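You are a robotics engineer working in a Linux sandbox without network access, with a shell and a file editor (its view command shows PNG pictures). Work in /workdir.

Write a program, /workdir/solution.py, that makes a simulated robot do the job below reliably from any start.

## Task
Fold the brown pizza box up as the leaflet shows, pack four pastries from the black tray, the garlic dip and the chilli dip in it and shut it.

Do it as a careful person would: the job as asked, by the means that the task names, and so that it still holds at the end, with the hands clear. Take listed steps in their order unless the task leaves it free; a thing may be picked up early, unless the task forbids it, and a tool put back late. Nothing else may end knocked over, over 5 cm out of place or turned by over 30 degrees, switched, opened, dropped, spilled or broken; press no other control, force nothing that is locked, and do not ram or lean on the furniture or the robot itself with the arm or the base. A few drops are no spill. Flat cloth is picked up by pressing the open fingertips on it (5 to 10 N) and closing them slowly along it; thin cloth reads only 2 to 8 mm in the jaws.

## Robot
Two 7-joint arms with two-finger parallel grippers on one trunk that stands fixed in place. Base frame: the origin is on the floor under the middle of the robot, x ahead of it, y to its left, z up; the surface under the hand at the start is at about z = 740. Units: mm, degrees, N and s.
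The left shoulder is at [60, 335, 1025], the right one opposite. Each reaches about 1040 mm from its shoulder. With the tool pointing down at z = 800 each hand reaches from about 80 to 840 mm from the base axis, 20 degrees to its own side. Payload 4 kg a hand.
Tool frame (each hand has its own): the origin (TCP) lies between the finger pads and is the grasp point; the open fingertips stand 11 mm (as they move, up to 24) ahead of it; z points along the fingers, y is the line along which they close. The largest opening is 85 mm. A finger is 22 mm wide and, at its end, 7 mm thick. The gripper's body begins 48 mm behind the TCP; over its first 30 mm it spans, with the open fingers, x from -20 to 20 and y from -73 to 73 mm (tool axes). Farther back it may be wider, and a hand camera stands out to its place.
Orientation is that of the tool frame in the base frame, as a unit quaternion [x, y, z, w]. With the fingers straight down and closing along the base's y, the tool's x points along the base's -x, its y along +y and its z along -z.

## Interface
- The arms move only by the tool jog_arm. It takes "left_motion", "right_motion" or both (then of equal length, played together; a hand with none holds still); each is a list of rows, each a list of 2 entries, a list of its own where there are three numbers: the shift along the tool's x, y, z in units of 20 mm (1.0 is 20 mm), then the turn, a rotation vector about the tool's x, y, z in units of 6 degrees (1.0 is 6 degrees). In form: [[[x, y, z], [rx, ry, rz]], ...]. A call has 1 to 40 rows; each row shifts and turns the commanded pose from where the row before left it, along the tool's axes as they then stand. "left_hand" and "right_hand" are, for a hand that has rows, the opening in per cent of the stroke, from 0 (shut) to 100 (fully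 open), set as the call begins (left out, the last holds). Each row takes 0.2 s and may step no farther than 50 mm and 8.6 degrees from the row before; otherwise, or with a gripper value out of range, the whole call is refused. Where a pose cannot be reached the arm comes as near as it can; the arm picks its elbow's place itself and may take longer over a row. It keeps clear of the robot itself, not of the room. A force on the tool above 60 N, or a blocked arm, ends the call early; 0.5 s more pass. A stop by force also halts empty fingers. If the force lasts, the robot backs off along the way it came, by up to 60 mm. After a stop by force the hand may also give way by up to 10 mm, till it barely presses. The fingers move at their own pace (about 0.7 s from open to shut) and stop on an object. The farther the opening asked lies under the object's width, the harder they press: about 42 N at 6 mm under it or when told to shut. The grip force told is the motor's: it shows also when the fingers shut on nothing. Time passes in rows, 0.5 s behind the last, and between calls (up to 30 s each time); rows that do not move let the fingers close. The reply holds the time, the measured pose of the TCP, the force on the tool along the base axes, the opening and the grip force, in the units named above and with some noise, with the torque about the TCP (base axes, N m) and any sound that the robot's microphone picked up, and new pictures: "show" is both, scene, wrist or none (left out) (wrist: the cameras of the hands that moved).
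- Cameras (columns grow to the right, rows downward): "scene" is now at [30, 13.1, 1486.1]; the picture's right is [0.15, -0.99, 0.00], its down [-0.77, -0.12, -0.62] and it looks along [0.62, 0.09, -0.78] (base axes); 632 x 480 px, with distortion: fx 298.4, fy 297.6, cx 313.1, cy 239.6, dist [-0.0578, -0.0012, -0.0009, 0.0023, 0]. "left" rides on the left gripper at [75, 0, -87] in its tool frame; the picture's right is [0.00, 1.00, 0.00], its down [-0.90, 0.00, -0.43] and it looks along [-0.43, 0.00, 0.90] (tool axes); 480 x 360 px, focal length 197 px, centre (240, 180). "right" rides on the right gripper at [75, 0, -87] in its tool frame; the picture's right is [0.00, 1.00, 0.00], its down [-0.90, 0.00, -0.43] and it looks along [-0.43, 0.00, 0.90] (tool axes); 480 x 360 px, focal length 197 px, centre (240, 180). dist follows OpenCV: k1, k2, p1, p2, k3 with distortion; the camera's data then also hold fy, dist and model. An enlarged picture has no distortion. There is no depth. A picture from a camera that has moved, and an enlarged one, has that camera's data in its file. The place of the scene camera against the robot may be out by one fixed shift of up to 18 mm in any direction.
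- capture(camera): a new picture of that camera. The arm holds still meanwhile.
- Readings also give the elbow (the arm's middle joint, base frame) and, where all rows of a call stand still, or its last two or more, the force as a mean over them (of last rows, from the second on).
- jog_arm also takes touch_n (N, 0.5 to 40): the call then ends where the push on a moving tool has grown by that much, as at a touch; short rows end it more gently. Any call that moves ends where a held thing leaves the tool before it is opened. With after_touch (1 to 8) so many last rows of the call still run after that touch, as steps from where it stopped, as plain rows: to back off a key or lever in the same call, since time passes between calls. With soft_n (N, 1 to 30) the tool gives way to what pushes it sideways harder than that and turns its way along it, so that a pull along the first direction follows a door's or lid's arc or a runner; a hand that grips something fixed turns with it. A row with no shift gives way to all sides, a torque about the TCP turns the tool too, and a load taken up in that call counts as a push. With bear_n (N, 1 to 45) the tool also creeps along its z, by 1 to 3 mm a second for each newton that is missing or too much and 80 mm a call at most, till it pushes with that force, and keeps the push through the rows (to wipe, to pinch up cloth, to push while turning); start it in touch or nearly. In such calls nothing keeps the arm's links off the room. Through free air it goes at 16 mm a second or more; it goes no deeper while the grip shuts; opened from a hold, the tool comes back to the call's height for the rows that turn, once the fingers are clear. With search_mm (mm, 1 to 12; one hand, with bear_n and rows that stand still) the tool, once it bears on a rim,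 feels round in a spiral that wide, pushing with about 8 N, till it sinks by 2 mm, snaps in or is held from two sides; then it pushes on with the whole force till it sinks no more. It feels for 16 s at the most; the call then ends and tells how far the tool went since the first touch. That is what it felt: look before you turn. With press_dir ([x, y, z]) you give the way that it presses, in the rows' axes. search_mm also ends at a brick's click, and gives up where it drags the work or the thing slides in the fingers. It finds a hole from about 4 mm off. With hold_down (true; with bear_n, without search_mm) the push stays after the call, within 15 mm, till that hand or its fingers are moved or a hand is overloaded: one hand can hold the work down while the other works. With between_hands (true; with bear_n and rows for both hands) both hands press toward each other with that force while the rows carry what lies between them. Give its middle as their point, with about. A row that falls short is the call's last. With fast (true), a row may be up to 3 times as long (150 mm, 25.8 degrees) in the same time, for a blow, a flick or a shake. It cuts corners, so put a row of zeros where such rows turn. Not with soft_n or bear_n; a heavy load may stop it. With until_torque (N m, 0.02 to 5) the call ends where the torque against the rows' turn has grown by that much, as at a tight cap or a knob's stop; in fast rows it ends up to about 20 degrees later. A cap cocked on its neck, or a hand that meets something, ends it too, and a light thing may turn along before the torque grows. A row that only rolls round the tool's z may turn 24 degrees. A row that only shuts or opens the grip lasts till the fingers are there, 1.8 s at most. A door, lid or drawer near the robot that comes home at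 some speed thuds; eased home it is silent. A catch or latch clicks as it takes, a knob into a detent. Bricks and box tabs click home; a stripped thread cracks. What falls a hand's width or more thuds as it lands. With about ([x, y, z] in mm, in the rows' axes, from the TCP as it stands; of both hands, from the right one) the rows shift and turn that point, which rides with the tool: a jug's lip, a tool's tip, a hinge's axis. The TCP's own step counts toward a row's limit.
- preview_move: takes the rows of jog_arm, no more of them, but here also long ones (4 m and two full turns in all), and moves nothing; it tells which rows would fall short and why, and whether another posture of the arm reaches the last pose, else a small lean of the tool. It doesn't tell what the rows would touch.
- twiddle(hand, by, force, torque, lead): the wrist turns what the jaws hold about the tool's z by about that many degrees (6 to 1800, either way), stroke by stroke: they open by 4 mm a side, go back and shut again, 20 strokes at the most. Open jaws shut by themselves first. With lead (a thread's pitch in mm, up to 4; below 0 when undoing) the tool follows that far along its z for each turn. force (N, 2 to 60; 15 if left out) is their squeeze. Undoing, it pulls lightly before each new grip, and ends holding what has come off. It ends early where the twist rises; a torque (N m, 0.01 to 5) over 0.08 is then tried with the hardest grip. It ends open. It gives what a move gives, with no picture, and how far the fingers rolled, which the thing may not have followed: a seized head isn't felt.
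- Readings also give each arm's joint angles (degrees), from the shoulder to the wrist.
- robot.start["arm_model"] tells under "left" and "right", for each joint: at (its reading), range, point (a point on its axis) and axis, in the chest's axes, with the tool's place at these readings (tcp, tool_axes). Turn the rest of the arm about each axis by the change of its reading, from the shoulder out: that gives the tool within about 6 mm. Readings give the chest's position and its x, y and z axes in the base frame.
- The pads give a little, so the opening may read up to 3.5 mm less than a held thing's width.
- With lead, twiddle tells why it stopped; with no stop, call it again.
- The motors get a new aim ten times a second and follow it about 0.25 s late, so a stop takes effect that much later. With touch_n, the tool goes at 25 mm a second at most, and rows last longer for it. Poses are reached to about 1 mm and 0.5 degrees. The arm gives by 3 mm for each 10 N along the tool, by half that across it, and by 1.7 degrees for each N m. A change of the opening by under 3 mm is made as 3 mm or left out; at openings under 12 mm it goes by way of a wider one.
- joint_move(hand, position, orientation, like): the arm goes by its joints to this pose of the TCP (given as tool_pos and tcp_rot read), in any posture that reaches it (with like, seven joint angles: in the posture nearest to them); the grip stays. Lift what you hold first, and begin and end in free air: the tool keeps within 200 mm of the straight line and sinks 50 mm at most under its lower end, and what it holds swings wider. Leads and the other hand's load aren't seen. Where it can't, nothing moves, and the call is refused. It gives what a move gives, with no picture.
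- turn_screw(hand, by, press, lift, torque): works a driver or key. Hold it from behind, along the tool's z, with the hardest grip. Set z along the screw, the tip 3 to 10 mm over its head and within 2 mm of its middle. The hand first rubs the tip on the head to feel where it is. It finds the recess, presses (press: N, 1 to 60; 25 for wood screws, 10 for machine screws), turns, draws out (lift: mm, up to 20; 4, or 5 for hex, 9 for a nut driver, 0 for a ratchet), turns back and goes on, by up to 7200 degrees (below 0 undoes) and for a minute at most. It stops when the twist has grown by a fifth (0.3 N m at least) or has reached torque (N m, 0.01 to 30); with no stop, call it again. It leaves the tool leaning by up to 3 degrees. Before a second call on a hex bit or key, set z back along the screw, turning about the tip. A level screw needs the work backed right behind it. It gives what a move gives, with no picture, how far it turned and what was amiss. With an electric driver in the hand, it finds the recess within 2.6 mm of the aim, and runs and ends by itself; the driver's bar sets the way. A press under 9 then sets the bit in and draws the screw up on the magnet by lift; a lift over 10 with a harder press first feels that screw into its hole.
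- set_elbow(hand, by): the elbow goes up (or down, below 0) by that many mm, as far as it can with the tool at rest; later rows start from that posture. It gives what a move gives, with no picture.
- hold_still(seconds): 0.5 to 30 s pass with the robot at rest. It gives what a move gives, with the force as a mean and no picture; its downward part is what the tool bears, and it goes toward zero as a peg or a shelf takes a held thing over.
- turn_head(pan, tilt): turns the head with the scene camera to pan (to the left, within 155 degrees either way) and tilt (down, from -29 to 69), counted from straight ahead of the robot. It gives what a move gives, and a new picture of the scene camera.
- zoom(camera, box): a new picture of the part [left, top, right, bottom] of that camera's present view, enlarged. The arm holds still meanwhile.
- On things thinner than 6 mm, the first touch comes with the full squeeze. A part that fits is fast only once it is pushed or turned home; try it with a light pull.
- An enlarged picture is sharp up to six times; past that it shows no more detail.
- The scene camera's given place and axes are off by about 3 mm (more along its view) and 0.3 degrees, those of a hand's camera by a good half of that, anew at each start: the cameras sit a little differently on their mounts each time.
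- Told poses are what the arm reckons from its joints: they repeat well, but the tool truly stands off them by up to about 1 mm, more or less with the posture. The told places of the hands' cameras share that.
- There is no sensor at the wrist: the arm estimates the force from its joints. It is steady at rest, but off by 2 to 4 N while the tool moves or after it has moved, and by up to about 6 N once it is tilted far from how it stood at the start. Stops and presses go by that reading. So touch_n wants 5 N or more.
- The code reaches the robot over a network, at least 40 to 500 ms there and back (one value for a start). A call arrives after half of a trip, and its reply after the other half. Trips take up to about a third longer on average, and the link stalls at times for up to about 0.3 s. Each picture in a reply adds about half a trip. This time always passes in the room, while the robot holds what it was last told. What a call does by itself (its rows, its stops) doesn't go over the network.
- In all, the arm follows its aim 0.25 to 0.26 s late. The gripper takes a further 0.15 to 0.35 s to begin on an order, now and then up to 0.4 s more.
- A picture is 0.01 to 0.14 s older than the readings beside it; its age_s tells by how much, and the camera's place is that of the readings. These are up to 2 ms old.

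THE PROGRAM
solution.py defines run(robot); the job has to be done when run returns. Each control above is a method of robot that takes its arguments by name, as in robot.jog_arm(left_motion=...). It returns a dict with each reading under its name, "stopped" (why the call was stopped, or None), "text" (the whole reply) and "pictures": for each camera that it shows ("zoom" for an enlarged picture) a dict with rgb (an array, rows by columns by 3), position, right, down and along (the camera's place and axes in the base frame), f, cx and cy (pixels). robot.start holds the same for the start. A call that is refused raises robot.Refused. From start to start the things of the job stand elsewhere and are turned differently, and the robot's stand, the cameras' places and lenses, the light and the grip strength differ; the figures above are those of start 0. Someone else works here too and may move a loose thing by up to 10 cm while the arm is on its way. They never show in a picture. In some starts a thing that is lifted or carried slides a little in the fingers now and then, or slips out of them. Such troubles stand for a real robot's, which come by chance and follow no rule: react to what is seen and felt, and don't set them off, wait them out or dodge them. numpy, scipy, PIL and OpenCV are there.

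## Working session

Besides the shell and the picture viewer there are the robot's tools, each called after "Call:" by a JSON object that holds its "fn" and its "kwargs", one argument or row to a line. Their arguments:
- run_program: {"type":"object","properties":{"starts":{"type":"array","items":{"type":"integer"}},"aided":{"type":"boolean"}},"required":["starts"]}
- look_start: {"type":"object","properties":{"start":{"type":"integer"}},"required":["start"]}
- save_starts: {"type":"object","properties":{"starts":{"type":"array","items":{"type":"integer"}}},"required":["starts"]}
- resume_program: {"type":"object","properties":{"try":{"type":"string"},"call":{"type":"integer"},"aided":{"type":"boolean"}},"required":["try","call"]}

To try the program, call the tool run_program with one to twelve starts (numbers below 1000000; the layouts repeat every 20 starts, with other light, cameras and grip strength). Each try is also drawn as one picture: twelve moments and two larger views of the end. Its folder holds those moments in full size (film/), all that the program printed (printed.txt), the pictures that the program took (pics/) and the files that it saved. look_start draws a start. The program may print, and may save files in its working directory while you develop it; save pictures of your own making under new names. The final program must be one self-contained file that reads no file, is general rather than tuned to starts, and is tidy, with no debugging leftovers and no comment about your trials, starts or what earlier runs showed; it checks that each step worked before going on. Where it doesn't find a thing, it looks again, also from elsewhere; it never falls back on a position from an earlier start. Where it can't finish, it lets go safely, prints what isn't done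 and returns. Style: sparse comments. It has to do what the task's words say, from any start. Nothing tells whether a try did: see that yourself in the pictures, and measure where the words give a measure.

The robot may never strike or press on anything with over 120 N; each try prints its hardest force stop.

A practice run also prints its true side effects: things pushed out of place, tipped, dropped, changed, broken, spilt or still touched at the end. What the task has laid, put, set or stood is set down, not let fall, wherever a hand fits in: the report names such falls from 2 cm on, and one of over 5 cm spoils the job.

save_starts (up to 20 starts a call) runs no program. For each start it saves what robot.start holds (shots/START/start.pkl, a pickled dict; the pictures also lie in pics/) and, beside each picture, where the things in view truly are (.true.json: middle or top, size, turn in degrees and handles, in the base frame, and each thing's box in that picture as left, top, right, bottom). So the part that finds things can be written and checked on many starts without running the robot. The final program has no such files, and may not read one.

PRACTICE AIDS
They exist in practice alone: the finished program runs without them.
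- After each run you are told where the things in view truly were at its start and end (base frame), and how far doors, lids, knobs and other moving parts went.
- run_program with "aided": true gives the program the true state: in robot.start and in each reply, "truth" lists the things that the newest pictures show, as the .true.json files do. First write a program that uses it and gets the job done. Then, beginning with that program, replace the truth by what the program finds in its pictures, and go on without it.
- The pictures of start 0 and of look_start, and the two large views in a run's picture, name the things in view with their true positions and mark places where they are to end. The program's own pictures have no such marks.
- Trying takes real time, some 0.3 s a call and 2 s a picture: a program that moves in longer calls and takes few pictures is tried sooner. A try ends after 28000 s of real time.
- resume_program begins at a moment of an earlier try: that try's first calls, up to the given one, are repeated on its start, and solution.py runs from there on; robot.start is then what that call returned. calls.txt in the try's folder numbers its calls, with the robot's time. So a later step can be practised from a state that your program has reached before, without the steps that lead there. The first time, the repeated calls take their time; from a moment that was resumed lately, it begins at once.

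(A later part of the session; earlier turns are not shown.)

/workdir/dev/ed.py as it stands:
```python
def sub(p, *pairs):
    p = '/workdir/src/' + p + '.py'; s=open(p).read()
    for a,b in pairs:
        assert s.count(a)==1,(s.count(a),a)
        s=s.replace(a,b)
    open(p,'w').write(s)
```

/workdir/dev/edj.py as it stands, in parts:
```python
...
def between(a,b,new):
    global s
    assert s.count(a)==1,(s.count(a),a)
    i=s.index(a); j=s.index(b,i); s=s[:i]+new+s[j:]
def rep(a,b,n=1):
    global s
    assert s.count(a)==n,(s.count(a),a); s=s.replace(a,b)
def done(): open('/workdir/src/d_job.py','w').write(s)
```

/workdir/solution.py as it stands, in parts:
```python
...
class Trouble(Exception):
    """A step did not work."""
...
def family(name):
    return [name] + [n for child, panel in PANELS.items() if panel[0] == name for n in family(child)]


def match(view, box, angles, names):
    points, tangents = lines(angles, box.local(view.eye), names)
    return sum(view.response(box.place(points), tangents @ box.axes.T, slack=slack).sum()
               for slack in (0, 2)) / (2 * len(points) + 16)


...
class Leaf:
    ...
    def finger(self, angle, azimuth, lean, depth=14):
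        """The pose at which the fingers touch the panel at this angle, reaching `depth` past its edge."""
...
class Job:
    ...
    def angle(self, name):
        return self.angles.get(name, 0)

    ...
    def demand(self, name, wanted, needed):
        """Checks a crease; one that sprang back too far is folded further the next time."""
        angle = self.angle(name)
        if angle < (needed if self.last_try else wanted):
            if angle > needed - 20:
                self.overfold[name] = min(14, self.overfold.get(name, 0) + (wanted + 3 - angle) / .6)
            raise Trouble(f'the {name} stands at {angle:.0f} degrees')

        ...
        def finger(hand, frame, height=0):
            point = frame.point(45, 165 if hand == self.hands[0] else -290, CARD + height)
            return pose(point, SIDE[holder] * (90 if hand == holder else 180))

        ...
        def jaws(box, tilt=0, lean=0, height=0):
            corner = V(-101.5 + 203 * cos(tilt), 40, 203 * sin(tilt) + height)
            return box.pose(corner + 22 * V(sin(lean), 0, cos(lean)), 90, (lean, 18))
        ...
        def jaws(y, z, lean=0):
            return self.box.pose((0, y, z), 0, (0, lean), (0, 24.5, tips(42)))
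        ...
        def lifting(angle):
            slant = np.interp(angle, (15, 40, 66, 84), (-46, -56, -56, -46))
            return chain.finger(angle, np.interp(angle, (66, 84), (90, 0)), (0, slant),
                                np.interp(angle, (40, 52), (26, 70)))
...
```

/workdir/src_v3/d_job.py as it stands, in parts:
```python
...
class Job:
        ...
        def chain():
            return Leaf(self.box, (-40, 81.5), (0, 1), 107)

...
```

```bash
cd /workdir && grep -vE "zoom|hold_still" runs/092_start256/log.txt | sed -E 's/back_wall:[0-9]+>?//; s/jog_arm //' | cut -c1-170 | sed -n '7,42p'
```

```text
#167 t=409 hold:934 r p=[554.9 -77.  855.8  91.3   1.2 -54. ] lag=[1.  0.8 0.4] F=[ 2.3 -3.  -2.9] w=0.0 g=35.1 
#168 t=410 hold:935 r p=[554.9 -77.  773.8  91.3   1.2 -54. ] lag=[1.6 0.6 0.7] F=[ 2.5 -3.8 -1.6] w=0.0 g=35.2 
#169 t=412 hold:936 r p=[552.2 -78.6 753.1  91.3   1.2 -54. ] lag=[ 2.3  1.9 12. ] F=[-0.3 -3.7 18.3] w=0.0 g=34.1 
#170 t=418  l p=[546.3 120.1 780.    1.3 -10.   -0.2] lag=[0.1 0.8 2. ] F=[-0.5  1.3  0.4] w=9.6 g=43.5 
#171 t=421 unhold:940 r p=[554.9 -77.  825.8  91.3   1.2 -54. ] lag=[ 1.7  0.4 -0.3] F=[ 2.5 -3.4 -1.2] w=2.7 g=0.0 
#172 t=422  l p=[546.2 122.4 780.5   1.3 -10.2   7.8] lag=[0.8 1.3 1.6] F=[-2.  -0.7  0.8] w=9.6 g=43.5 
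#173 t=426  r p=[ 560.4 -323.   770.8   91.3    1.   -46. ] lag=[0.6 0.3 0.7] F=[ 3.1 -2.1 -1.7] w=0.0 g=35.6 
#174 t=428  r p=[ 559.8 -298.   767.8   91.3    1.   -46. ] lag=[0.5 0.6 0.1] F=[ 2.5 -2.8 -1.2] w=0.0 g=34.8 
#175 t=429  l p=[545.2 120.5 776.8   1.3 -10.   -0.2] lag=[1.3 0.1 4.7] F=[-2.2 -1.6  7.7] w=9.6 g=43.7 
#176 t=432  r p=[ 559.1 -264.   845.5   91.3    1.1  -51.1] lag=[ 0.6 -0.2  0.1] F=[ 1.8 -4.3 -2. ] w=0.0 g=33.8 
   PEEK [('', 0), (' lid flap', 0), (' lid', 4)]
#177 t=435  r p=[ 558.4 -235.3  887.8   91.3    1.2  -56. ] lag=[0.6 0.4 0. ] F=[ 1.7 -3.6 -2.2] w=0.0 g=34.0 
   PEEK [('', 0), (' lid flap', 1), (' lid', 7)]
#178 t=438  r p=[ 557.1 -175.9  888.7   91.3    1.2  -56. ] lag=[ 0.9 -0.2  0.1] F=[ 3.1 -4.3 -0.9] w=0.0 g=34.8 
   PEEK [('', 0), (' lid flap', 1), (' lid', 16)]
#179 t=441  r p=[ 556.4 -143.3  911.2   91.3    1.2  -56. ] lag=[ 0.8 -0.   0.5] F=[ 2.8 -5.9 -2.4] w=0.0 g=34.1 
   PEEK [('', 1), (' lid flap', 1), (' lid', 17)]
#180 t=446  r p=[ 555.5 -105.7  927.8   32.5    1.1  -49.5] lag=[ 0.9 -0.6  0.5] F=[ 1.8 -3.1 -1.5] w=0.0 g=35.2 
   PEEK [('', 0), (' lid flap', 1), (' lid', 16)]
#181 t=451  r p=[554.7 -66.2 799.6   1.3   1.  -46. ] lag=[ 1.2 -0.9 -0.2] F=[ 2.4 -5.3 -0.2] w=0.0 g=35.1 
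   PEEK [('', 0), (' back wall', 82), (' lid', 7)]
#182 t=454  l p=[544.1 110.6 778.    1.3 -10.   -0.2] lag=[1.7 9.8 3.3] F=[-0.1 11.3  4.6] w=9.6 g=43.9 r p=[550.7 -52.1 800.8   1.3   1.  -46. ] lag=[ 4.4 -8.1 -0.1] F=[
#184 t=462  l p=[546.3 120.1 780.    1.3 -10.   -0.2] lag=[0.8 1.2 1.6] F=[ 0.3 -1.7  2.1] w=9.6 g=44.2 r p=[554.7 -66.2 799.6   1.3   1.  -46. ] lag=[ 0.6 -0.5 -0.2] F=[
#185 t=467  r p=[ 556.4 -143.3  911.2   91.3    1.2  -56. ] lag=[ 0.6 -0.6  0. ] F=[ 1.7 -3.3 -1.4] w=0.0 g=35.1 
   PEEK [('', 0), (' lid flap', 1), (' lid', 8)]
#186 t=471  r p=[ 559.5 -285.3  937.8   91.3    1.2  -56. ] lag=[-0.1 -0.3 -0.1] F=[ 2.9 -3.1 -1.6] w=0.0 g=35.9 
   PEEK [('', 0), (' lid flap', 1)]
#187 t=474  l p=[546.3 120.1 780.    1.3 -10.   -0.2] lag=[1.  1.3 1.1] F=[ 1.2 -0.8 -0.5] w=39.9 g=0.1 
#188 t=476  l p=[546.3 120.1 850.    1.3 -10.   -0.2] lag=[0.6 1.7 1.7] F=[ 0.1 -1.2 -0.8] w=39.9 g=0.0 
#189 t=478 aside:830 l p=[547.6 252.1 955.1   1.    0.   10. ] lag=[-0.1 -1.4 -0.4] F=[ 1.4 -3.5  0.4] w=39.9 g=0.1 r p=[ 561.2 -357.7  955.1   91.3    0.   -10. ] lag=[ 
   LOC [552.2  42.4],1.3 moved=0 score=0.52 err=[ 0.2 -0.6],0.4 tilt=0 fw=89 wt=91 iw=88 lid=6
   LOC [534.   42.9],1.0 moved=19 score=0.07 err=[-18.   -0.1],-0.0 tilt=0 fw=89 wt=91 iw=88 lid=6
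   EST Rs=90 Ls=90 Rfe=90 Lfe=90 Rbe=86 Lbe=84 fw=90 wt=88 iw=92 bw=46 clicks 2 edge 399.0
=== 7 crease the lid from call 191
#192 t=484 lay_on_lid:1365>take_front:1270>pinch:944>hover:926 l p=[534.  120.  848.9   1.3 -10.   -0.2] lag=[ 0.7  0.2 -0.7] F=[1.3 0.6 0.7] w=39.9 g=0.2 
   LOC [552.5  42.7],1.3 moved=1 score=0.70 err=[ 0.5 -0.3],0.3 tilt=0 Rs=90 Ls=90 Rbe=86 Lbe=86 fw=89 wt=91 iw=88
```

```bash
cd /workdir; ls; grep -n "def " src/d_job* | head -100; wc -l src/*
```

```text
__pycache__
callat.py
dev
final_a.py
mk.sh
mont.py
pics
runs
shots
show_true.py
solution.py
src
src_v1
src_v2
src_v3
src_v4
src_v5
src_v6
src_v7
start0
20:    def __init__(self, box, crease, out, size, height=0):
23:    def along(self, angle):
26:    def inward(self, angle):
29:    def finger(self, angle, azimuth, lean, depth=14):
33:        def half(direction):
43:def fingers(thing, azimuth, opening):
50:def turnable(hand, azimuths):
56:def breadth(kind, thing, endways=False):
63:def rolling(kind, thing, azimuth, lean, height):
70:    def __init__(self, robot):
77:    def hands(self):
81:    def angle(self, name):
84:    def scene(self, point, half):
90:    def park(self):
94:    def aside(self):
103:    def survey(self):
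137:    def edge_hands(box):
141:    def locate(self, unsure=()):
159:    def measure(self, names, ranges):
162:    def measure_panel(self, name):
171:    def measure_lid(self):
186:    def demand(self, name, wanted, needed):
194:    def hover(self, hand, make, width=None, unsure=()):
202:    def hold(self, hand, box, spot, azimuth, lean, force=28, width=85, corner=0):
210:    def unhold(self, hand, tool, height=100):
214:    def pinch(self, hand, make, opening, least, most, unsure=(), closed=0):
223:    def push_over(self, hand, leaf, azimuth, lean, start, end, forces, seconds, back):
233:    def bend(self, hand, name, leaf, azimuth, lean, end, forces, seconds, back):
240:    def free_place(self, start, outline, xs, yaw=0):
242:        def worth(frame):
248:    def work_place(self, outline):
251:    def slide_to_edge(self):
256:        def finger(hand, frame, height=0):
260:        def hover(frame, *heights):
263:        def press(frames, force):
285:    def far_side(self):
293:        def side():
296:        def rocker(lean):
327:    def lift_near_side(self):
331:        def jaws(box, tilt=0, lean=0, height=0):
353:    def near_side(self):
358:        def side():
374:    def fold_ear(self, hand, name, sx, sy):
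375:        def finger(angle, lean=0):
389:    def ears(self):
410:    def measure_front(self):
418:    def lift_front(self, under):
422:        def wall(box):
434:    def raise_front(self):
438:        def pushing(angle, depth=14):
444:        def nail(y, z, lean):
447:        def raising():
478:    def front_wall(self):
482:        def jaws(y, z, lean=0):
512:    def lock_front(self):
531:    def take_front(self):
535:        def jaws(box, lean, tip=0):
552:    def tip(self, jaws, angle):
562:    def back_wall(self):
572:        def lifting(angle):
600:    def start_crease(self, name, azimuth, reach):
605:        def jaws(skew, angle=0):
624:    def stand_up(self):
633:    def lay_on_lid(self):
646:    def lid_panel(self, name):
659:        def leaf():
680:    def in_box(self, spot):
683:    def outside(self, kind, view, middle, halves, step, fallen):
690:    def hand_for(self, spot):
698:    def look_from_above(self, kind, spot):
704:    def look_from_afar(self, kind, side, fallen):
710:    def looks(self, kind):
721:    def wrist_view(self, hand):
724:    def headroom(self, points):
730:    def travel(self, hand, tool, **options):
737:    def room_for(self, tool, opening, load=11):
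748:    def best_grip(self, hand, kind, thing, azimuth, others):
766:    def grip_lightly(self, hand, tool, opening, width):
774:    def holds(self, hand):
781:    def lift(self, hand, kind, *way):
787:    def set_down(self, hand, tool, opening):
794:    def way_to_roll(self, hand, kind, thing, others):
805:    def roll(self, hand, kind, thing, azimuth):
817:    def free_spot(self, hand, kind, thing, others):
819:        def worth(spot):
835:    def ground(self, spot):
840:    def placing(self, thing, tool, spot, azimuth):
845:    def take(self, hand, kind, thing, azimuth):
881:    def carry_to_wall(self, hand, place):
893:    def filled(self, hand, slot):
903:    def pack(self, slot):
916:            def in_slot():
937:    def shut(self):
941:        def jaws(y, z, lean):
944:        def pushing(angle):
949:        def embracing(angle):
953:        def nail(y, z, lean=18):
983:    def steps(self):
998:    def attempt(self, step, tries=4):
1010:def run(robot):
  194 src/a_geom.py
  362 src/b_vision.py
  173 src/c_robot.py
 1018 src/d_job.py
 1747 total
```

```bash
cd /workdir; sed -n 1,240p src/d_job*
```

```text
ALL = list(PANELS)
SIDES = ('far side', 'near side')
EARS = [name for name in ALL if name.endswith(' ear')]
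OUTLINE = np.vstack([EDGES[name][0] for name in ALL])
# What must be clear of other things while the walls are folded, and while the lid is: card and fingers.
WALLS_ROOM = np.vstack([OUTLINE, dotted(V(-55, 202, 0), V(-25, 202, 0)), dotted(V(165, -130, 0), V(165, 130, 0))])
LID_ROOM = np.vstack([OUTLINE[OUTLINE[:, 1] < -135], dotted(V(-20, -365, 0), V(20, -365, 0)),
                      dotted(V(-105, 110, 0), V(105, 110, 0)), dotted(V(170, -270, 0), V(170, 90, 0))])
KINDS = ('pastry', 'garlic dip', 'chilli dip')
# Kind, x, y and the hand's azimuth in the box.
SLOTS = (('pastry', -54, -32, 0), ('pastry', -50, 28, 90), ('pastry', 0, 28, 90), ('pastry', 50, 28, 90),
         ('garlic dip', 50, -44, 90), ('chilli dip', 2, -44, 0))


class Leaf:
    """A panel that a closed hand pushes round its crease from outside."""

    def __init__(self, box, crease, out, size, height=0):
        self.box, self.crease, self.out, self.size = box, V(*crease, CARD / 2 + height), V(*out, 0), size

    def along(self, angle):
        return self.out * cos(angle) + Z * sin(angle)

    def inward(self, angle):
        return self.box.vec(*self.along(angle + 90))

    def finger(self, angle, azimuth, lean, depth=14):
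        """The pose at which the fingers touch the panel at this angle, reaching `depth` past its edge."""
        R = orient(azimuth, *lean)

        def half(direction):
            return 11 * abs(R[:, 0] @ direction) + 7 * abs(R[:, 1] @ direction)
        face = max(angle, heading(-V(R[:, 2] @ self.out, R[2, 2])))
        normal = self.along(face + 90)
        edge = self.crease + self.size * self.along(angle) - CARD / 2 * self.along(angle + 90) - half(normal) * normal
        if angle < 90:
            depth = min(depth, (edge[2] - half(Z) - 3) / sin(face))
        return self.box.pose(edge - depth * self.along(face), azimuth, lean)


def fingers(thing, azimuth, opening):
    """Points on the table that open fingers cover round a thing."""
    across = [side * (opening / 2 + more) for side in (1, -1) for more in (0, 9)]
    points = V(*itertools.product((-11, 0, 11), across, [0]))
    return thing[:2] + (points @ rot(Z, azimuth).T)[:, :2]


def turnable(hand, azimuths):
    """These azimuths as the wrist can reach them."""
    azimuths = [wrap(azimuth + 30 * SIDE[hand]) - 30 * SIDE[hand] for azimuth in azimuths]
    return [azimuth for azimuth in azimuths if -185 <= azimuth * SIDE[hand] <= 125]


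def breadth(kind, thing, endways=False):
    """How wide a thing is between the fingers."""
    if kind == 'pastry':
        return 66 if endways else (36, 23, 36)[int(thing[3])]
    return 40.5 if thing[3] == UPSIDE_DOWN else 44


def rolling(kind, thing, azimuth, lean, height):
    """The pose that holds a thing by its middle, with the wrist leaning away from the camera's side."""
    return pose((*thing[:2], TABLE + height), azimuth, -lean * V(cos(azimuth), sin(azimuth)),
                (0, 0, tips(breadth(kind, thing, True)) - 4))


class Job:
    def __init__(self, robot):
        self.arms = Arms(robot)
        self.head = self.fix = self.view = self.box = self.edge = self.room = self.lost = self.gripped = None
        self.angles, self.overfold, self.packed, self.misses = {}, {}, [], 0
        self.retry = self.last_try = self.rolled = False

    @property
    def hands(self):
        """The hand by the front wall and the hand by the lid."""
        return HANDS[::self.box.front]

    def angle(self, name):
        return self.angles.get(name, 0)

    def scene(self, point, half):
        size = V(1, .75) * min(310, self.head.f * half / ((point - self.head.eye) @ self.head.axes[2]))
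        middle = np.clip(self.head.project(point), size, V(*self.head.rgb.shape[1::-1]) - size)
        window = np.r_[middle - size, middle + size].astype(int).tolist()
        return View(self.arms.call('zoom', camera='scene', box=window)['pictures']['zoom'], self.fix)

    def park(self):
        for hand in sorted(HANDS, key=lambda hand: -SIDE[hand] * self.arms.aim[hand][1]):
            self.arms.swing(hand, V(330, 520 * SIDE[hand], 1080, 0, 0, 0))

    def aside(self):
        """Takes both hands out of the camera's way."""
        ways, height = {}, TABLE + max(130, corners(self.angles, ALL)[:, 2].max() + 55)
        for hand, y in zip(self.hands, (210, -400 if self.angle('front') else -250)):
            aim = self.arms.aim[hand]
            ways[hand] = [within_reach(hand, shift(aim, max(0, height - aim[2]) * Z)),
                          np.r_[self.box.point(0, y)[:2], height, aim[3], 0, 10 * SIDE[hand]]]
        self.arms.go(ways)

    def survey(self):
        """Finds the blank, the table's edge and what stands round it; sets the scene camera by the hands' cameras."""
        arms, self.fix = self.arms, None
        self.park()
        self.head = View(arms.call('turn_head', pan=0, tilt=55)['pictures']['scene'])
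        for half, reach, turn in ((430, 180, 45), (600, 320, 90)):
            view = self.scene(V(480, -20, TABLE), half)
            seen, score, _ = max((fit(view, Frame(480, 0, 0, front), {}, ALL, reach, turn) for front in (1, -1)),
                                 key=lambda found: found[1])
            if score > .45:
                break
        middle = seen.point(0, -70)
        seen, _, lift = fit(self.scene(middle, 320), seen, {}, ALL, 12, 3, depth=True)
        table, close = self.scene(V(520, 0, TABLE), 760), []
        for turned in self.edge_hands(seen):
            arms.go({hand: [V(min(middle[0], 560), middle[1] + 130 * SIDE[hand], 1050,
                              -180 * SIDE[hand] * (hand == turned), 0, 0)] for hand in HANDS},
                    widths=dict.fromkeys(HANDS, 85))
            for hand in HANDS:
                left = 15 if (hand == 'left') == (hand == turned) else 145
                view = View(arms.call('zoom', camera=hand, box=[left, 0, left + 320, 240])['pictures']['zoom'])
                found = fit(view, seen, {}, ALL, 30, 1.5)[0]
                close.append(np.r_[found.centre[:2], found.yaw])
        close = np.array(close)
        if norm(close[:, :2] - close[:, :2].mean(0)).max() > 8:
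            raise Trouble('the cameras disagree on where the blank lies')
        self.box = Frame(*close.mean(0), seen.front)
        turn = rot(Z, self.box.yaw - seen.yaw)
        self.fix = turn, self.box.centre - turn @ (seen.centre + lift * Z)
        table.correct(self.fix)
        self.edge = table_edge(table)
        self.room = Room(table, self.edge)

    @staticmethod
    def edge_hands(box):
        """The hand that tips the blank over the table's edge, and the hand that folds the far side."""
        return HANDS[::1 if box.centre[1] < 40 else -1]

    def locate(self, unsure=()):
        """Finds the box again, by the panels whose angles are known; tells how far it has moved."""
        names = [name for name in ALL if not any(name in family(other) for other in unsure)]
        # Upright sides yield by some degrees until the front wall locks them.
        loose = {name: {self.angle(name), 83, 86.5, 90} for name in SIDES
                 if name in names and self.angle(name) > 70 > self.angle('inner')}
        for reach, turn in ((110, 15), (200, 45)):
            self.view = self.scene(self.box.point(0, -70), reach + 200)
            near, self.angles = max(((fit(self.view, self.box, angles, names, 16, 3), angles)
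                                     for angles in varied(self.angles, loose)), key=lambda found: found[0][1])
            far = fit(self.view, self.box, self.angles, names, reach, turn)
            box, score, _ = far if far[1] > 1.2 * near[1] else near
            moved = norm(box.centre - self.box.centre) + 2 * abs(box.yaw - self.box.yaw)
            if score > (.18 if moved < 25 else .32):
                self.box = box
                return moved
        raise Trouble('the box was not found')

    def measure(self, names, ranges):
        self.angles = gauge(self.view, self.box, self.angles, ranges, names)

    def measure_panel(self, name):
        """An upright panel shows by its fluted edge, a low one by its outline."""
        angles = gauge(self.view, self.box, self.angles, {name: np.arange(50, 116.)}, [name], crest)
        if crest(self.view, self.box, angles, [name]) < .28:
            return self.measure(family(name), {name: np.arange(0, 53, 2.)})
        for ear in family(name)[1:]:
            angles = gauge(self.view, self.box, angles, {ear: np.arange(-60, 120, 2.)}, [ear], crest)
        self.angles = angles

    def measure_lid(self):
        """Finds out whether the box stands on its floor or lies on its lid, and how far the back wall is up."""
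        start, known, found = self.box, self.angles, []
        for tipped, unsure in ((0, ['back']), (1, ['front', 'far side', 'near side'])):
            self.box, self.angles = start, {**known, 'floor': tipped * known['back']}
            with contextlib.suppress(Trouble):
                self.locate(unsure)
                trials = [{**known, 'floor': tipped * back, 'back': back} for back in np.arange(0, 66, .75)]
                angles = max(trials, key=lambda trial: match(self.view, self.box, trial, ALL)
                             - .003 * abs(trial['back'] - known['back']))
                found.append((match(self.view, self.box, angles, ALL), self.box, angles))
        if not found:
            raise Trouble('the box was not found')
        _, self.box, self.angles = max(found, key=lambda entry: entry[0])

    def demand(self, name, wanted, needed):
        """Checks a crease; one that sprang back too far is folded further the next time."""
        angle = self.angle(name)
        if angle < (needed if self.last_try else wanted):
            if angle > needed - 20:
                self.overfold[name] = min(14, self.overfold.get(name, 0) + (wanted + 3 - angle) / .6)
            raise Trouble(f'the {name} stands at {angle:.0f} degrees')

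    def hover(self, hand, make, width=None, unsure=()):
        """Keeps the hand at the pose make(box) until the box is seen to lie still."""
        for _ in range(3):
            self.arms.move(hand, make(self.box), width=width)
            if self.locate(unsure) < 8:
                return
        raise Trouble('the box keeps moving')

    def hold(self, hand, box, spot, azimuth, lean, force=28, width=85, corner=0):
        """Presses the card on the table with the fingertips."""
        tool = box.pose((*spot, CARD), azimuth, lean, (corner, 0, tips(width)))
        self.arms.move(hand, shift(tool, 90 * Z), width=width)
        self.arms.move(hand, shift(tool, 8 * Z))
        self.arms.move(hand, self.arms.pressing(hand, tool, -force * Z), step=5)
        return tool

    def unhold(self, hand, tool, height=100):
        self.arms.move(hand, tool, shift(tool, 3 * Z), *[shift(tool, z * Z) for z in (6, 20, height)],
                       width=min(85, self.arms.width(hand) + 4))

    def pinch(self, hand, make, opening, least, most, unsure=(), closed=0):
        self.hover(hand, lambda box: drawn_back(make(box), 70), opening, unsure)
        tool = make(self.box)
        self.arms.move(hand, tool, step=25)
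        self.arms.grip(hand, closed, 4)
        self.arms.taken_at[hand] = tool
        if not least < self.arms.width(hand) < most:
            raise Trouble('the wall is not between the fingers')

    def push_over(self, hand, leaf, azimuth, lean, start, end, forces, seconds, back):
        """Folds a panel well past where it is to stay, lets the crease set and eases off."""
        arms = self.arms
        arms.move(hand, *[arms.pressing(hand, leaf.finger(angle, azimuth, lean),
                                        np.interp(angle, (start, 130, max(end, 131)), forces) * leaf.inward(angle))
                          for angle in np.linspace(start, end, 16)], step=10)
        arms.wait(seconds)
        way = [leaf.finger(angle, azimuth, lean) for angle in np.linspace(end - 10, back, 7)]
        arms.move(hand, *way, shift(way[-1], 20 * Z), shift(way[-1], 80 * Z), step=30)

    def bend(self, hand, name, leaf, azimuth, lean, end, forces, seconds, back):
        """Comes down outside a panel that already stands up a little, and folds it."""
        start = max(20, self.angle(name) - 15)
        outside = shift(leaf.finger(start, azimuth, lean), 12 * leaf.box.vec(*leaf.out))
        self.arms.move(hand, shift(outside, 75 * Z), outside, width=0)
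        self.push_over(hand, leaf, azimuth, lean, start, end + self.overfold.get(name, 0), forces, seconds, back)

    def free_place(self, start, outline, xs, yaw=0):
```

```bash
cd /workdir; sed -n 528,682p src/d_job*; sed -n 980,1018p src/d_job*; cat dev/peek_back.py; cat dev/edj.py; cat mk.sh
```

```text
        if not arms.clicks:
            raise Trouble('the tabs have not clicked')

    def take_front(self):
        """Pinches the front wall. Gives the grip's pose as a function of the box's tip about its back crease."""
        arms, hand = self.arms, self.hands[0]

        def jaws(box, lean, tip=0):
            turn = box.axes @ rot(X, tip) @ box.axes.T
            point = box.point(0, -81.5) + turn @ box.vec(0, 159.5, 16)
            R = turn @ orient(box.yaw, *box.vec(lean, 0)[:2])
            return posed(point - tips(0) * R[:, 2], R, box.yaw)
        lean = easiest(hand, LEANS, lambda lean: [jaws(self.box, lean), drawn_back(jaws(self.box, lean, 42), 70)])
        self.pinch(hand, lambda box: jaws(box, lean, self.angle('floor')), 40, 5, 14,
                   ['back'] * (not self.angle('floor')))
        goal = self.work_place(LID_ROOM)
        if not self.angle('floor') and norm(goal.centre - self.box.centre) + 3 * abs(self.box.yaw) > 18:
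            arms.move(hand, shift(jaws(self.box, lean), Z), shift(jaws(goal, lean), Z), jaws(goal, lean),
                      step=12, turn=3)
            self.box = goal
            self.locate(['back'])
            return functools.partial(jaws, goal, lean)
        return functools.partial(jaws, self.box, lean)

    def tip(self, jaws, angle):
        """Turns the pinched box about its back crease, and lets go."""
        arms, hand = self.arms, self.hands[0]
        arms.move(hand, *map(jaws, np.linspace(self.angle('floor'), angle, 8)[1:]), step=9)
        self.angles['floor'] = angle
        arms.release(hand, 40)
        arms.move(hand, drawn_back(arms.aim[hand], 80), step=25)
        self.aside()
        self.measure_lid()

    def back_wall(self):
        """Raises the back wall by the lid's end, then presses it home against the ears."""
        arms, (front, back), lean = self.arms, self.hands, (0, -46)
        self.stand_up()
        arms.go({front: [self.box.pose((0, 78, 100), 0)], back: [self.box.pose((0, -380, 130), 90, lean)]},
                widths={front: 40, back: 0})
        jaws, box = self.take_front(), self.box
        chain, wall = Leaf(box, (0, -81.5), (0, -1), 247), Leaf(box, (0, -81.5), (0, -1), 51)
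        level, under = jaws(), chain.finger(7, 90, lean, 22)

        def lifting(angle):
            slant = np.interp(angle, (15, 40, 66, 84), (-46, -56, -56, -46))
            return chain.finger(angle, np.interp(angle, (66, 84), (90, 0)), (0, slant),
                                np.interp(angle, (40, 52), (26, 70)))
        if self.angle('back') < 15:
            # The crease is broken first: lifted by its end, the card might give at the lid's crease instead.
            held = self.hold(back, box, (0, -106), 90, (0, -54), 22, width=0, corner=-11)
            arms.move(front, *map(jaws, np.r_[10:56:9, 45:-1:-9]), step=14)
            self.unhold(back, held, 60)
        arms.move(front, level + np.r_[box.vec(0, 2.3, .5), 0, box.vec(0, 8)[:2]], step=5, turn=2)
        arms.move(back, shift(under, box.vec(0, -25, 100)), shift(under, box.vec(0, -25, 3)), width=0)
        arms.move(back, under, step=8)
        arms.move(front, arms.pressing(front, level, -5 * Z), step=5, turn=2)
        sweep = [lifting(angle) for angle in np.linspace(9, 84, 13)]
        slide = [chain.finger(angle, 0, lean, depth) for angle, depth in ((85, 110), (86, 205))]
        arms.move(back, *sweep, *slide, step=16)
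        arms.go({front: [arms.pressing(front, level, box.vec(0, -14, -5))],
                 back: [arms.pressing(back, wall.finger(90, 0, lean, 10), box.vec(0, 16))]}, step=3)
        arms.wait(5)
        arms.go({front: [level], back: [slide[-1]]}, step=4)
        arms.move(back, *slide[::-1], *sweep[:4:-1], shift(sweep[5], box.vec(0, -50, 50)), step=25)
        arms.release(front, 40)
        arms.rise(front, 70)
        self.angles['back'] = 40
        self.aside()
        self.measure_lid()
        self.demand('back', 30, 20)

    def start_crease(self, name, azimuth, reach):
        """Pinches a flat panel of the raised lid from the lid's end, and turns it about its crease."""
        arms, hand, sx = self.arms, self.hands[1], PANELS[name][1][0]
        spot = V(121 * sx, -243 if sx else -301, CARD / 2)

        def jaws(skew, angle=0):
            R, t = folded({**self.angles, name: angle})[name]
            x, z = (self.box.axes @ R @ rot(Z, skew) @ axis for axis in (X * cos(azimuth), Y))
            return posed(self.box.place(R @ spot + t) - tips(0) * z, np.c_[x, np.cross(z, x), z],
                         self.box.yaw + self.box.front * azimuth)
        skew = easiest(hand, LEANS[:13], lambda skew: [jaws(skew), drawn_back(jaws(skew), 120), jaws(skew, reach)])
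        arms.move(hand, drawn_back(jaws(skew), 120), drawn_back(jaws(skew), 50), width=36)
        arms.move(hand, jaws(skew), step=14)
        arms.grip(hand, 0, 4)
        if not 1 < arms.width(hand) < 8:
            arms.grip(hand, 36)
            raise Trouble(f'the {name} is not between the fingers')
        arms.move(hand, *[jaws(skew, angle) for angle in np.linspace(0, reach, 9)[1:]], turn=6)
        self.angles[name] = .55 * reach
        arms.wait(3)
        arms.move(hand, *[jaws(skew, angle) for angle in np.linspace(reach, .55 * reach, 5)[1:]])
        arms.grip(hand, 24)
        arms.move(hand, drawn_back(arms.aim[hand], 120), step=25)

    def stand_up(self):
        if self.retry:
            self.aside()
            self.measure_lid()
        if self.angle('floor'):
            self.tip(self.take_front(), 0)
        if self.angle('floor'):
            raise Trouble('the box still lies on its lid')

    def lay_on_lid(self):
        """Starts the creases of the wings and the flap, and tips the box so that the table backs the lid."""
        self.stand_up()
        jaws = self.take_front()
        self.measure(family('back'), {'back': self.angle('back') + span(6, .75)})
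        for name, azimuth, reach in (('far wing', 0, 80), ('near wing', 180, 80), ('flap', 180, 56)):
            if self.angle(name) < 15:
                self.start_crease(name, azimuth, reach)
        self.arms.move(self.hands[1], np.r_[self.box.point(0, -430, 230), self.arms.aim[self.hands[1]][3], 0, 0])
        self.tip(jaws, self.angle('back') - 2)
        if not self.angle('floor'):
            raise Trouble('the box does not lie on its lid')

    def lid_panel(self, name):
        """Folds a wing or the flap while the other hand presses the lid on the table."""
        arms, (sx, sy, _) = self.arms, PANELS[name][1]
        holder, folder = self.hands[::-1 if sx < 0 else 1]
        if sx:
            spot, y = ((0, -175), -245) if sx > 0 else ((10, -270), -202)
            crease, azimuth, leans = (97 * sx, y), 90 + 90 * sx, [(k * sx, -20 * sx) for k in (12, 9, 6, 3)]
            fold, limits = (158, (3, 8, 9), 8, 60), (88, 78)
        else:
            # The flap stays short of square: pressing on the front wall, it keeps the lid shut.
            spot, crease, azimuth, leans = (0, -190), (0, -286), 90, [(0, -42)]
            fold, limits = (102, (7, 9, 10), 1, 40), (46, 35)

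        def leaf():
            return Leaf(self.box, crease, (sx, sy), 42)
        if self.retry:
            self.aside()
            self.measure_lid()
        if self.angle(name) < 15 or not self.angle('floor'):
            self.lay_on_lid()
        lean = easiest(folder, leans, lambda lean: [shift(leaf().finger(25, azimuth, lean), 12 * sx * X)])
        slant = (0, -10 if sx < 0 else 15)
        arms.go({holder: [self.box.pose((*spot, 175), 90, slant)],
                 folder: [shift(leaf().finger(25, azimuth, lean), 165 * Z)]},
                widths={holder: 85, folder: 0})
        self.locate(['front', name])
        held = self.hold(holder, self.box, spot, 90, slant, 28)
        self.bend(folder, name, leaf(), azimuth, lean, *fold)
        self.unhold(holder, held)
        self.aside()
        self.locate(['front', name])
        self.measure_panel(name)
        self.demand(name, *limits)

    def in_box(self, spot):
        return (abs(self.box.local(V(*spot[:2], TABLE))[:2]) < (100, 80)).all()

        self.measure(ALL, {'lid': np.arange(10, 100.)})
        self.demand('lid', 80, 80)

    def steps(self):
        return [('find the blank', self.survey),
                ('fold the far side', self.far_side),
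                ('fold the near side', self.near_side),
                ('fold the ears', self.ears),
                ('fold the front wall', self.front_wall),
                ('lock the tabs', self.lock_front),
                ('raise the back wall', self.back_wall),
                ('crease the lid', self.lay_on_lid),
                *[(f'fold the {name}', functools.partial(self.lid_panel, name))
                  for name in ('near wing', 'far wing', 'flap')],
                ('stand the box up', self.stand_up),
                *[(f'pack a {slot[0]}', functools.partial(self.pack, slot)) for slot in SLOTS],
                ('shut the lid', self.shut)]

    def attempt(self, step, tries=4):
        """Does a step, again if need be; gives what went wrong in the end, or None."""
        for number in range(tries):
            self.retry, self.last_try = number > 0, number == tries - 1
            try:
                return step()
            except (Trouble, self.arms.robot.Refused) as trouble:
                problem = str(trouble)
                self.arms.let_go()
        return problem


def run(robot):
    job = Job(robot)
    steps = job.steps()
    for done, (name, step) in enumerate(steps):
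        problem = job.attempt(step)
        if problem:
            print(f"Could not {name}: {problem}. Not done: {'; '.join(name for name, _ in steps[done:])}.")
            return
    print('The box is folded, packed and shut.')
_go = Arms.go
def go(self, ways, *a, **k):
    if 'back_wall' in where() and len(ways) == 1 and len(next(iter(ways.values()))) in (11, 15) :
        (h, w), = ways.items()
        for part in ([w[:6], w[6:]] if len(w) == 11 else [w[:4], w[4:6], w[6:8], w[8:10], w[10:12], w[12:]]):
            _go(self, {h: part}, *a, **k); peek(self)
        return
    _go(self, ways, *a, **k)
def peek(self):
    r = self.robot.zoom(camera='scene', box=[200, 150, 460, 345])
    r = self.robot.hold_still(seconds=.5)
    log('   PEEK', [(t['name'][15:], round(t.get('now', t.get('tilt')))) for t in r['truth'] if t["name"].startswith("brown") and t["name"][15:] in ("", ' back wall', ' lid', ' lid flap')])
Arms.go = go
exec(open('/workdir/dev/ed.py').read())
s=open('/workdir/src/d_job.py').read()
def between(a,b,new):
    global s
    assert s.count(a)==1,(s.count(a),a)
    i=s.index(a); j=s.index(b,i); s=s[:i]+new+s[j:]
def rep(a,b,n=1):
    global s
    assert s.count(a)==n,(s.count(a),a); s=s.replace(a,b)
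def done(): open('/workdir/src/d_job.py','w').write(s)
#!/bin/bash
# mk.sh final | mk.sh dev TRIES UNTIL [state.pkl]
cd /workdir; cat src/a_geom.py src/b_vision.py src/c_robot.py src/d_job.py > solution.py
if [ "$1" != final ]; then cat dev/wrap.py >> solution.py; echo "TRIES, UNTIL, RESUME = ${2:-3}, ${3:-99}, '$4'" >> solution.py; fi
python3 -m py_compile solution.py
```

```bash
cd /workdir; diff <(sed -n '/def back_wall/,/def start_crease/p' src_v7/d_job.py) <(sed -n '/def back_wall/,/def start_crease/p' src/d_job.py); grep -n "def match" -A14 src/b_vision.py; grep -n "def family" -A8 src/a_geom.py
```

```text
3a4
>         self.stand_up()
6c7
<         level, box = self.take_front()(), self.box
---
>         jaws, box = self.take_front(), self.box
8c9,19
<         under = chain.finger(7, 90, lean, 22)
---
>         level, under = jaws(), chain.finger(7, 90, lean, 22)
> 
>         def lifting(angle):
>             slant = np.interp(angle, (15, 40, 66, 84), (-46, -56, -56, -46))
>             return chain.finger(angle, np.interp(angle, (66, 84), (90, 0)), (0, slant),
>                                 np.interp(angle, (40, 52), (26, 70)))
>         if self.angle('back') < 15:
>             # The crease is broken first: lifted by its end, the card might give at the lid's crease instead.
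>             held = self.hold(back, box, (0, -106), 90, (0, -54), 22, width=0, corner=-11)
>             arms.move(front, *map(jaws, np.r_[10:56:9, 45:-1:-9]), step=14)
>             self.unhold(back, held, 60)
10c21
<         arms.move(back, shift(under, box.vec(0, -25, 100)), shift(under, box.vec(0, -25, 3)))
---
>         arms.move(back, shift(under, box.vec(0, -25, 100)), shift(under, box.vec(0, -25, 3)), width=0)
13c24
<         sweep = [chain.finger(angle, np.interp(angle, (30, 80), (90, 0)), lean, 26) for angle in np.linspace(9, 84, 13)]
---
>         sweep = [lifting(angle) for angle in np.linspace(9, 84, 13)]
131:def match(view, box, angles, names):
132-    points, tangents = lines(angles, box.local(view.eye), names)
133-    return sum(view.response(box.place(points), tangents @ box.axes.T, slack=slack).sum()
134-               for slack in (0, 2)) / (2 * len(points) + 16)
135-
136-
137-def crest(view, box, angles, names):
138-    """How well upright panels fit: mostly by the flutes, which dash the cut edges that face up."""
139-    placed, dashes = folded(angles), []
140-    for name in names:
141-        (R, t), (at, out) = placed[name], EDGES[name]
142-        up = out @ R[2] > .6
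143-        along = np.cross(out[up], Z)[:, None] * span(6, 1.)[:, None]
144-        for across in (-.8, 0, .8):
145-            light = view.sample(view.light, box.place((at[up, None] + along + across * Z) @ R.T + t))
```

```bash
cd /workdir; cat > /tmp/e.py <<'EOF'
exec(open('/workdir/dev/edj.py').read())
between("        level, under = jaws(), chain.finger(7, 90, lean, 22)\n", "        if self.angle('back') < 15:",
"        level, under = jaws(), chain.finger(7, 90, lean, 22)\n")
rep("sweep = [lifting(angle) for angle in np.linspace(9, 84, 13)]",
    "sweep = [chain.finger(angle, np.interp(angle, (30, 80), (90, 0)), lean, 26) for angle in np.linspace(9, 84, 13)]")
rep("""        self.demand('back', 30, 20)
""", """        if match(self.view, self.box, self.angles, family('back')) < .3:
            raise Trouble('the lid is not in line with the back wall')
        self.demand('back', 30, 20)
""")
done()
EOF
python3 /tmp/e.py; ./mk.sh dev 2 8 /workdir/runs/090_start256/state6.pkl; cat dev/peek_back.py >> solution.py; echo ok
```

```text
ok
```

Call:
{"fn": "resume_program", "kwargs": {
  "try": "090_start256",
  "call": 161,
  "aided": true
}}

```text
start 256: the program ran to its end; ended at 574 s after 82 calls; force stops 0; side effects: none; picture: runs/093_start256/film.png
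truly, at the start (base frame, mm): brown pizza box middle [566.0, 49.0, 741.0], turned 146.0 degrees; pastry middle [598.0, 335.0, 755.0], turned -103.0 degrees; brown pizza box inside top [565.0, 47.0, 743.0], turned 146.0 degrees; pastry middle [664.0, 319.0, 755.0], turned -100.0 degrees; pastry middle [532.0, 351.0, 755.0], turned -106.0 degrees; pastry middle [466.0, 367.0, 755.0], turned -109.0 degrees; garlic dip middle [638.0, -383.0, 756.0], turned 58.0 degrees; chilli dip middle [714.0, -431.0, 756.0], turned 58.0 degrees; brown pizza box left lid wing middle [542.0, -192.0, 741.0], turned to 0.0 degrees (shut 90.0, open 0.0); brown pizza box back wall middle [505.0, -40.0, 741.0], turned to -0.0 degrees (shut 90.0, open 0.0); brown pizza box left back ear middle [611.0, -111.0, 741.0], turned to 0.0 degrees (shut 90.0, open 0.0); brown pizza box lid middle [448.0, -124.0, 741.0], turned to -0.0 degrees (shut 90.0, open 0.0); brown pizza box lid flap middle [393.0, -204.0, 741.0], turned to 0.0 degrees (shut 90.0, open 0.0); brown pizza box left side middle [671.0, -23.0, 741.0], turned to 0.0 degrees (shut 90.0, open 0.0); brown pizza box right front ear middle [522.0, 209.0, 741.0], turned to -0.0 degrees (shut 90.0, open 0.0); brown pizza box right lid wing middle [350.0, -61.0, 741.0], turned to 0.0 degrees (shut 90.0, open 0.0)
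truly, at the end (base frame, mm): brown pizza box middle [553.0, 23.0, 792.0], turned -178.0 degrees; pastry middle [598.0, 335.0, 755.0], turned -103.0 degrees; brown pizza box inside top [553.0, 20.0, 792.0], turned -178.0 degrees; pastry middle [664.0, 319.0, 755.0], turned -100.0 degrees; pastry middle [532.0, 351.0, 755.0], turned -106.0 degrees; pastry middle [466.0, 367.0, 755.0], turned -109.0 degrees; garlic dip middle [638.0, -383.0, 756.0], turned 58.0 degrees; chilli dip middle [714.0, -431.0, 756.0], turned 58.0 degrees; brown pizza box front wall middle [552.0, 71.0, 863.0], turned to 89.4 degrees (shut 90.0, open 0.0); brown pizza box inner wall middle [552.0, 65.0, 859.0], turned to 90.2 degrees (shut 90.0, open 0.0); brown pizza box wall top middle [552.0, 53.0, 881.0], turned to 89.0 degrees (shut 90.0, open 0.0); brown pizza box lid flap middle [562.0, -264.0, 752.0], turned to 28.7 degrees (shut 90.0, open 0.0); brown pizza box right front ear middle [479.0, 66.0, 861.0], turned to 89.6 degrees (shut 90.0, open 0.0); black tray middle [565.0, 343.0, 745.0], turned -104.0 degrees; white tray middle [676.0, -407.0, 745.0], turned 58.0 degrees; brown pizza box lid middle [559.0, -169.0, 742.0], turned to -0.6 degrees (shut 90.0, open 0.0)
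truly, parts that move: brown pizza box left lid wing turns from 90 (shut) to 0 (open) degrees: 0 at the start, -0.2 to 79.6 on the way, 43.9 at the end; brown pizza box back wall turns from 90 (shut) to 0 (open) degrees: -0 at the start, -0 to 90.7 on the way, 38.8 at the end; brown pizza box left back ear turns from 90 (shut) to 0 (open) degrees: 0 at the start, 0 to 97.1 on the way, 85.5 at the end; brown pizza box lid turns from 90 (shut) to 0 (open) degrees: -0 at the start, -1.3 to 10.9 on the way, -0.6 at the end; brown pizza box lid flap turns from 90 (shut) to 0 (open) degrees: 0 at the start, 0 to 54.6 on the way, 28.7 at the end; brown pizza box left side turns from 90 (shut) to 0 (open) degrees: 0 at the start, 0 to 89.8 on the way, 89.5 at the end; brown pizza box right front ear turns from 90 (shut) to 0 (open) degrees: -0 at the start, -0 to 89.6 on the way, 89.6 at the end; brown pizza box right lid wing turns from 90 (shut) to 0 (open) degrees: 0 at the start, 0 to 79.5 on the way, 43.7 at the end
```

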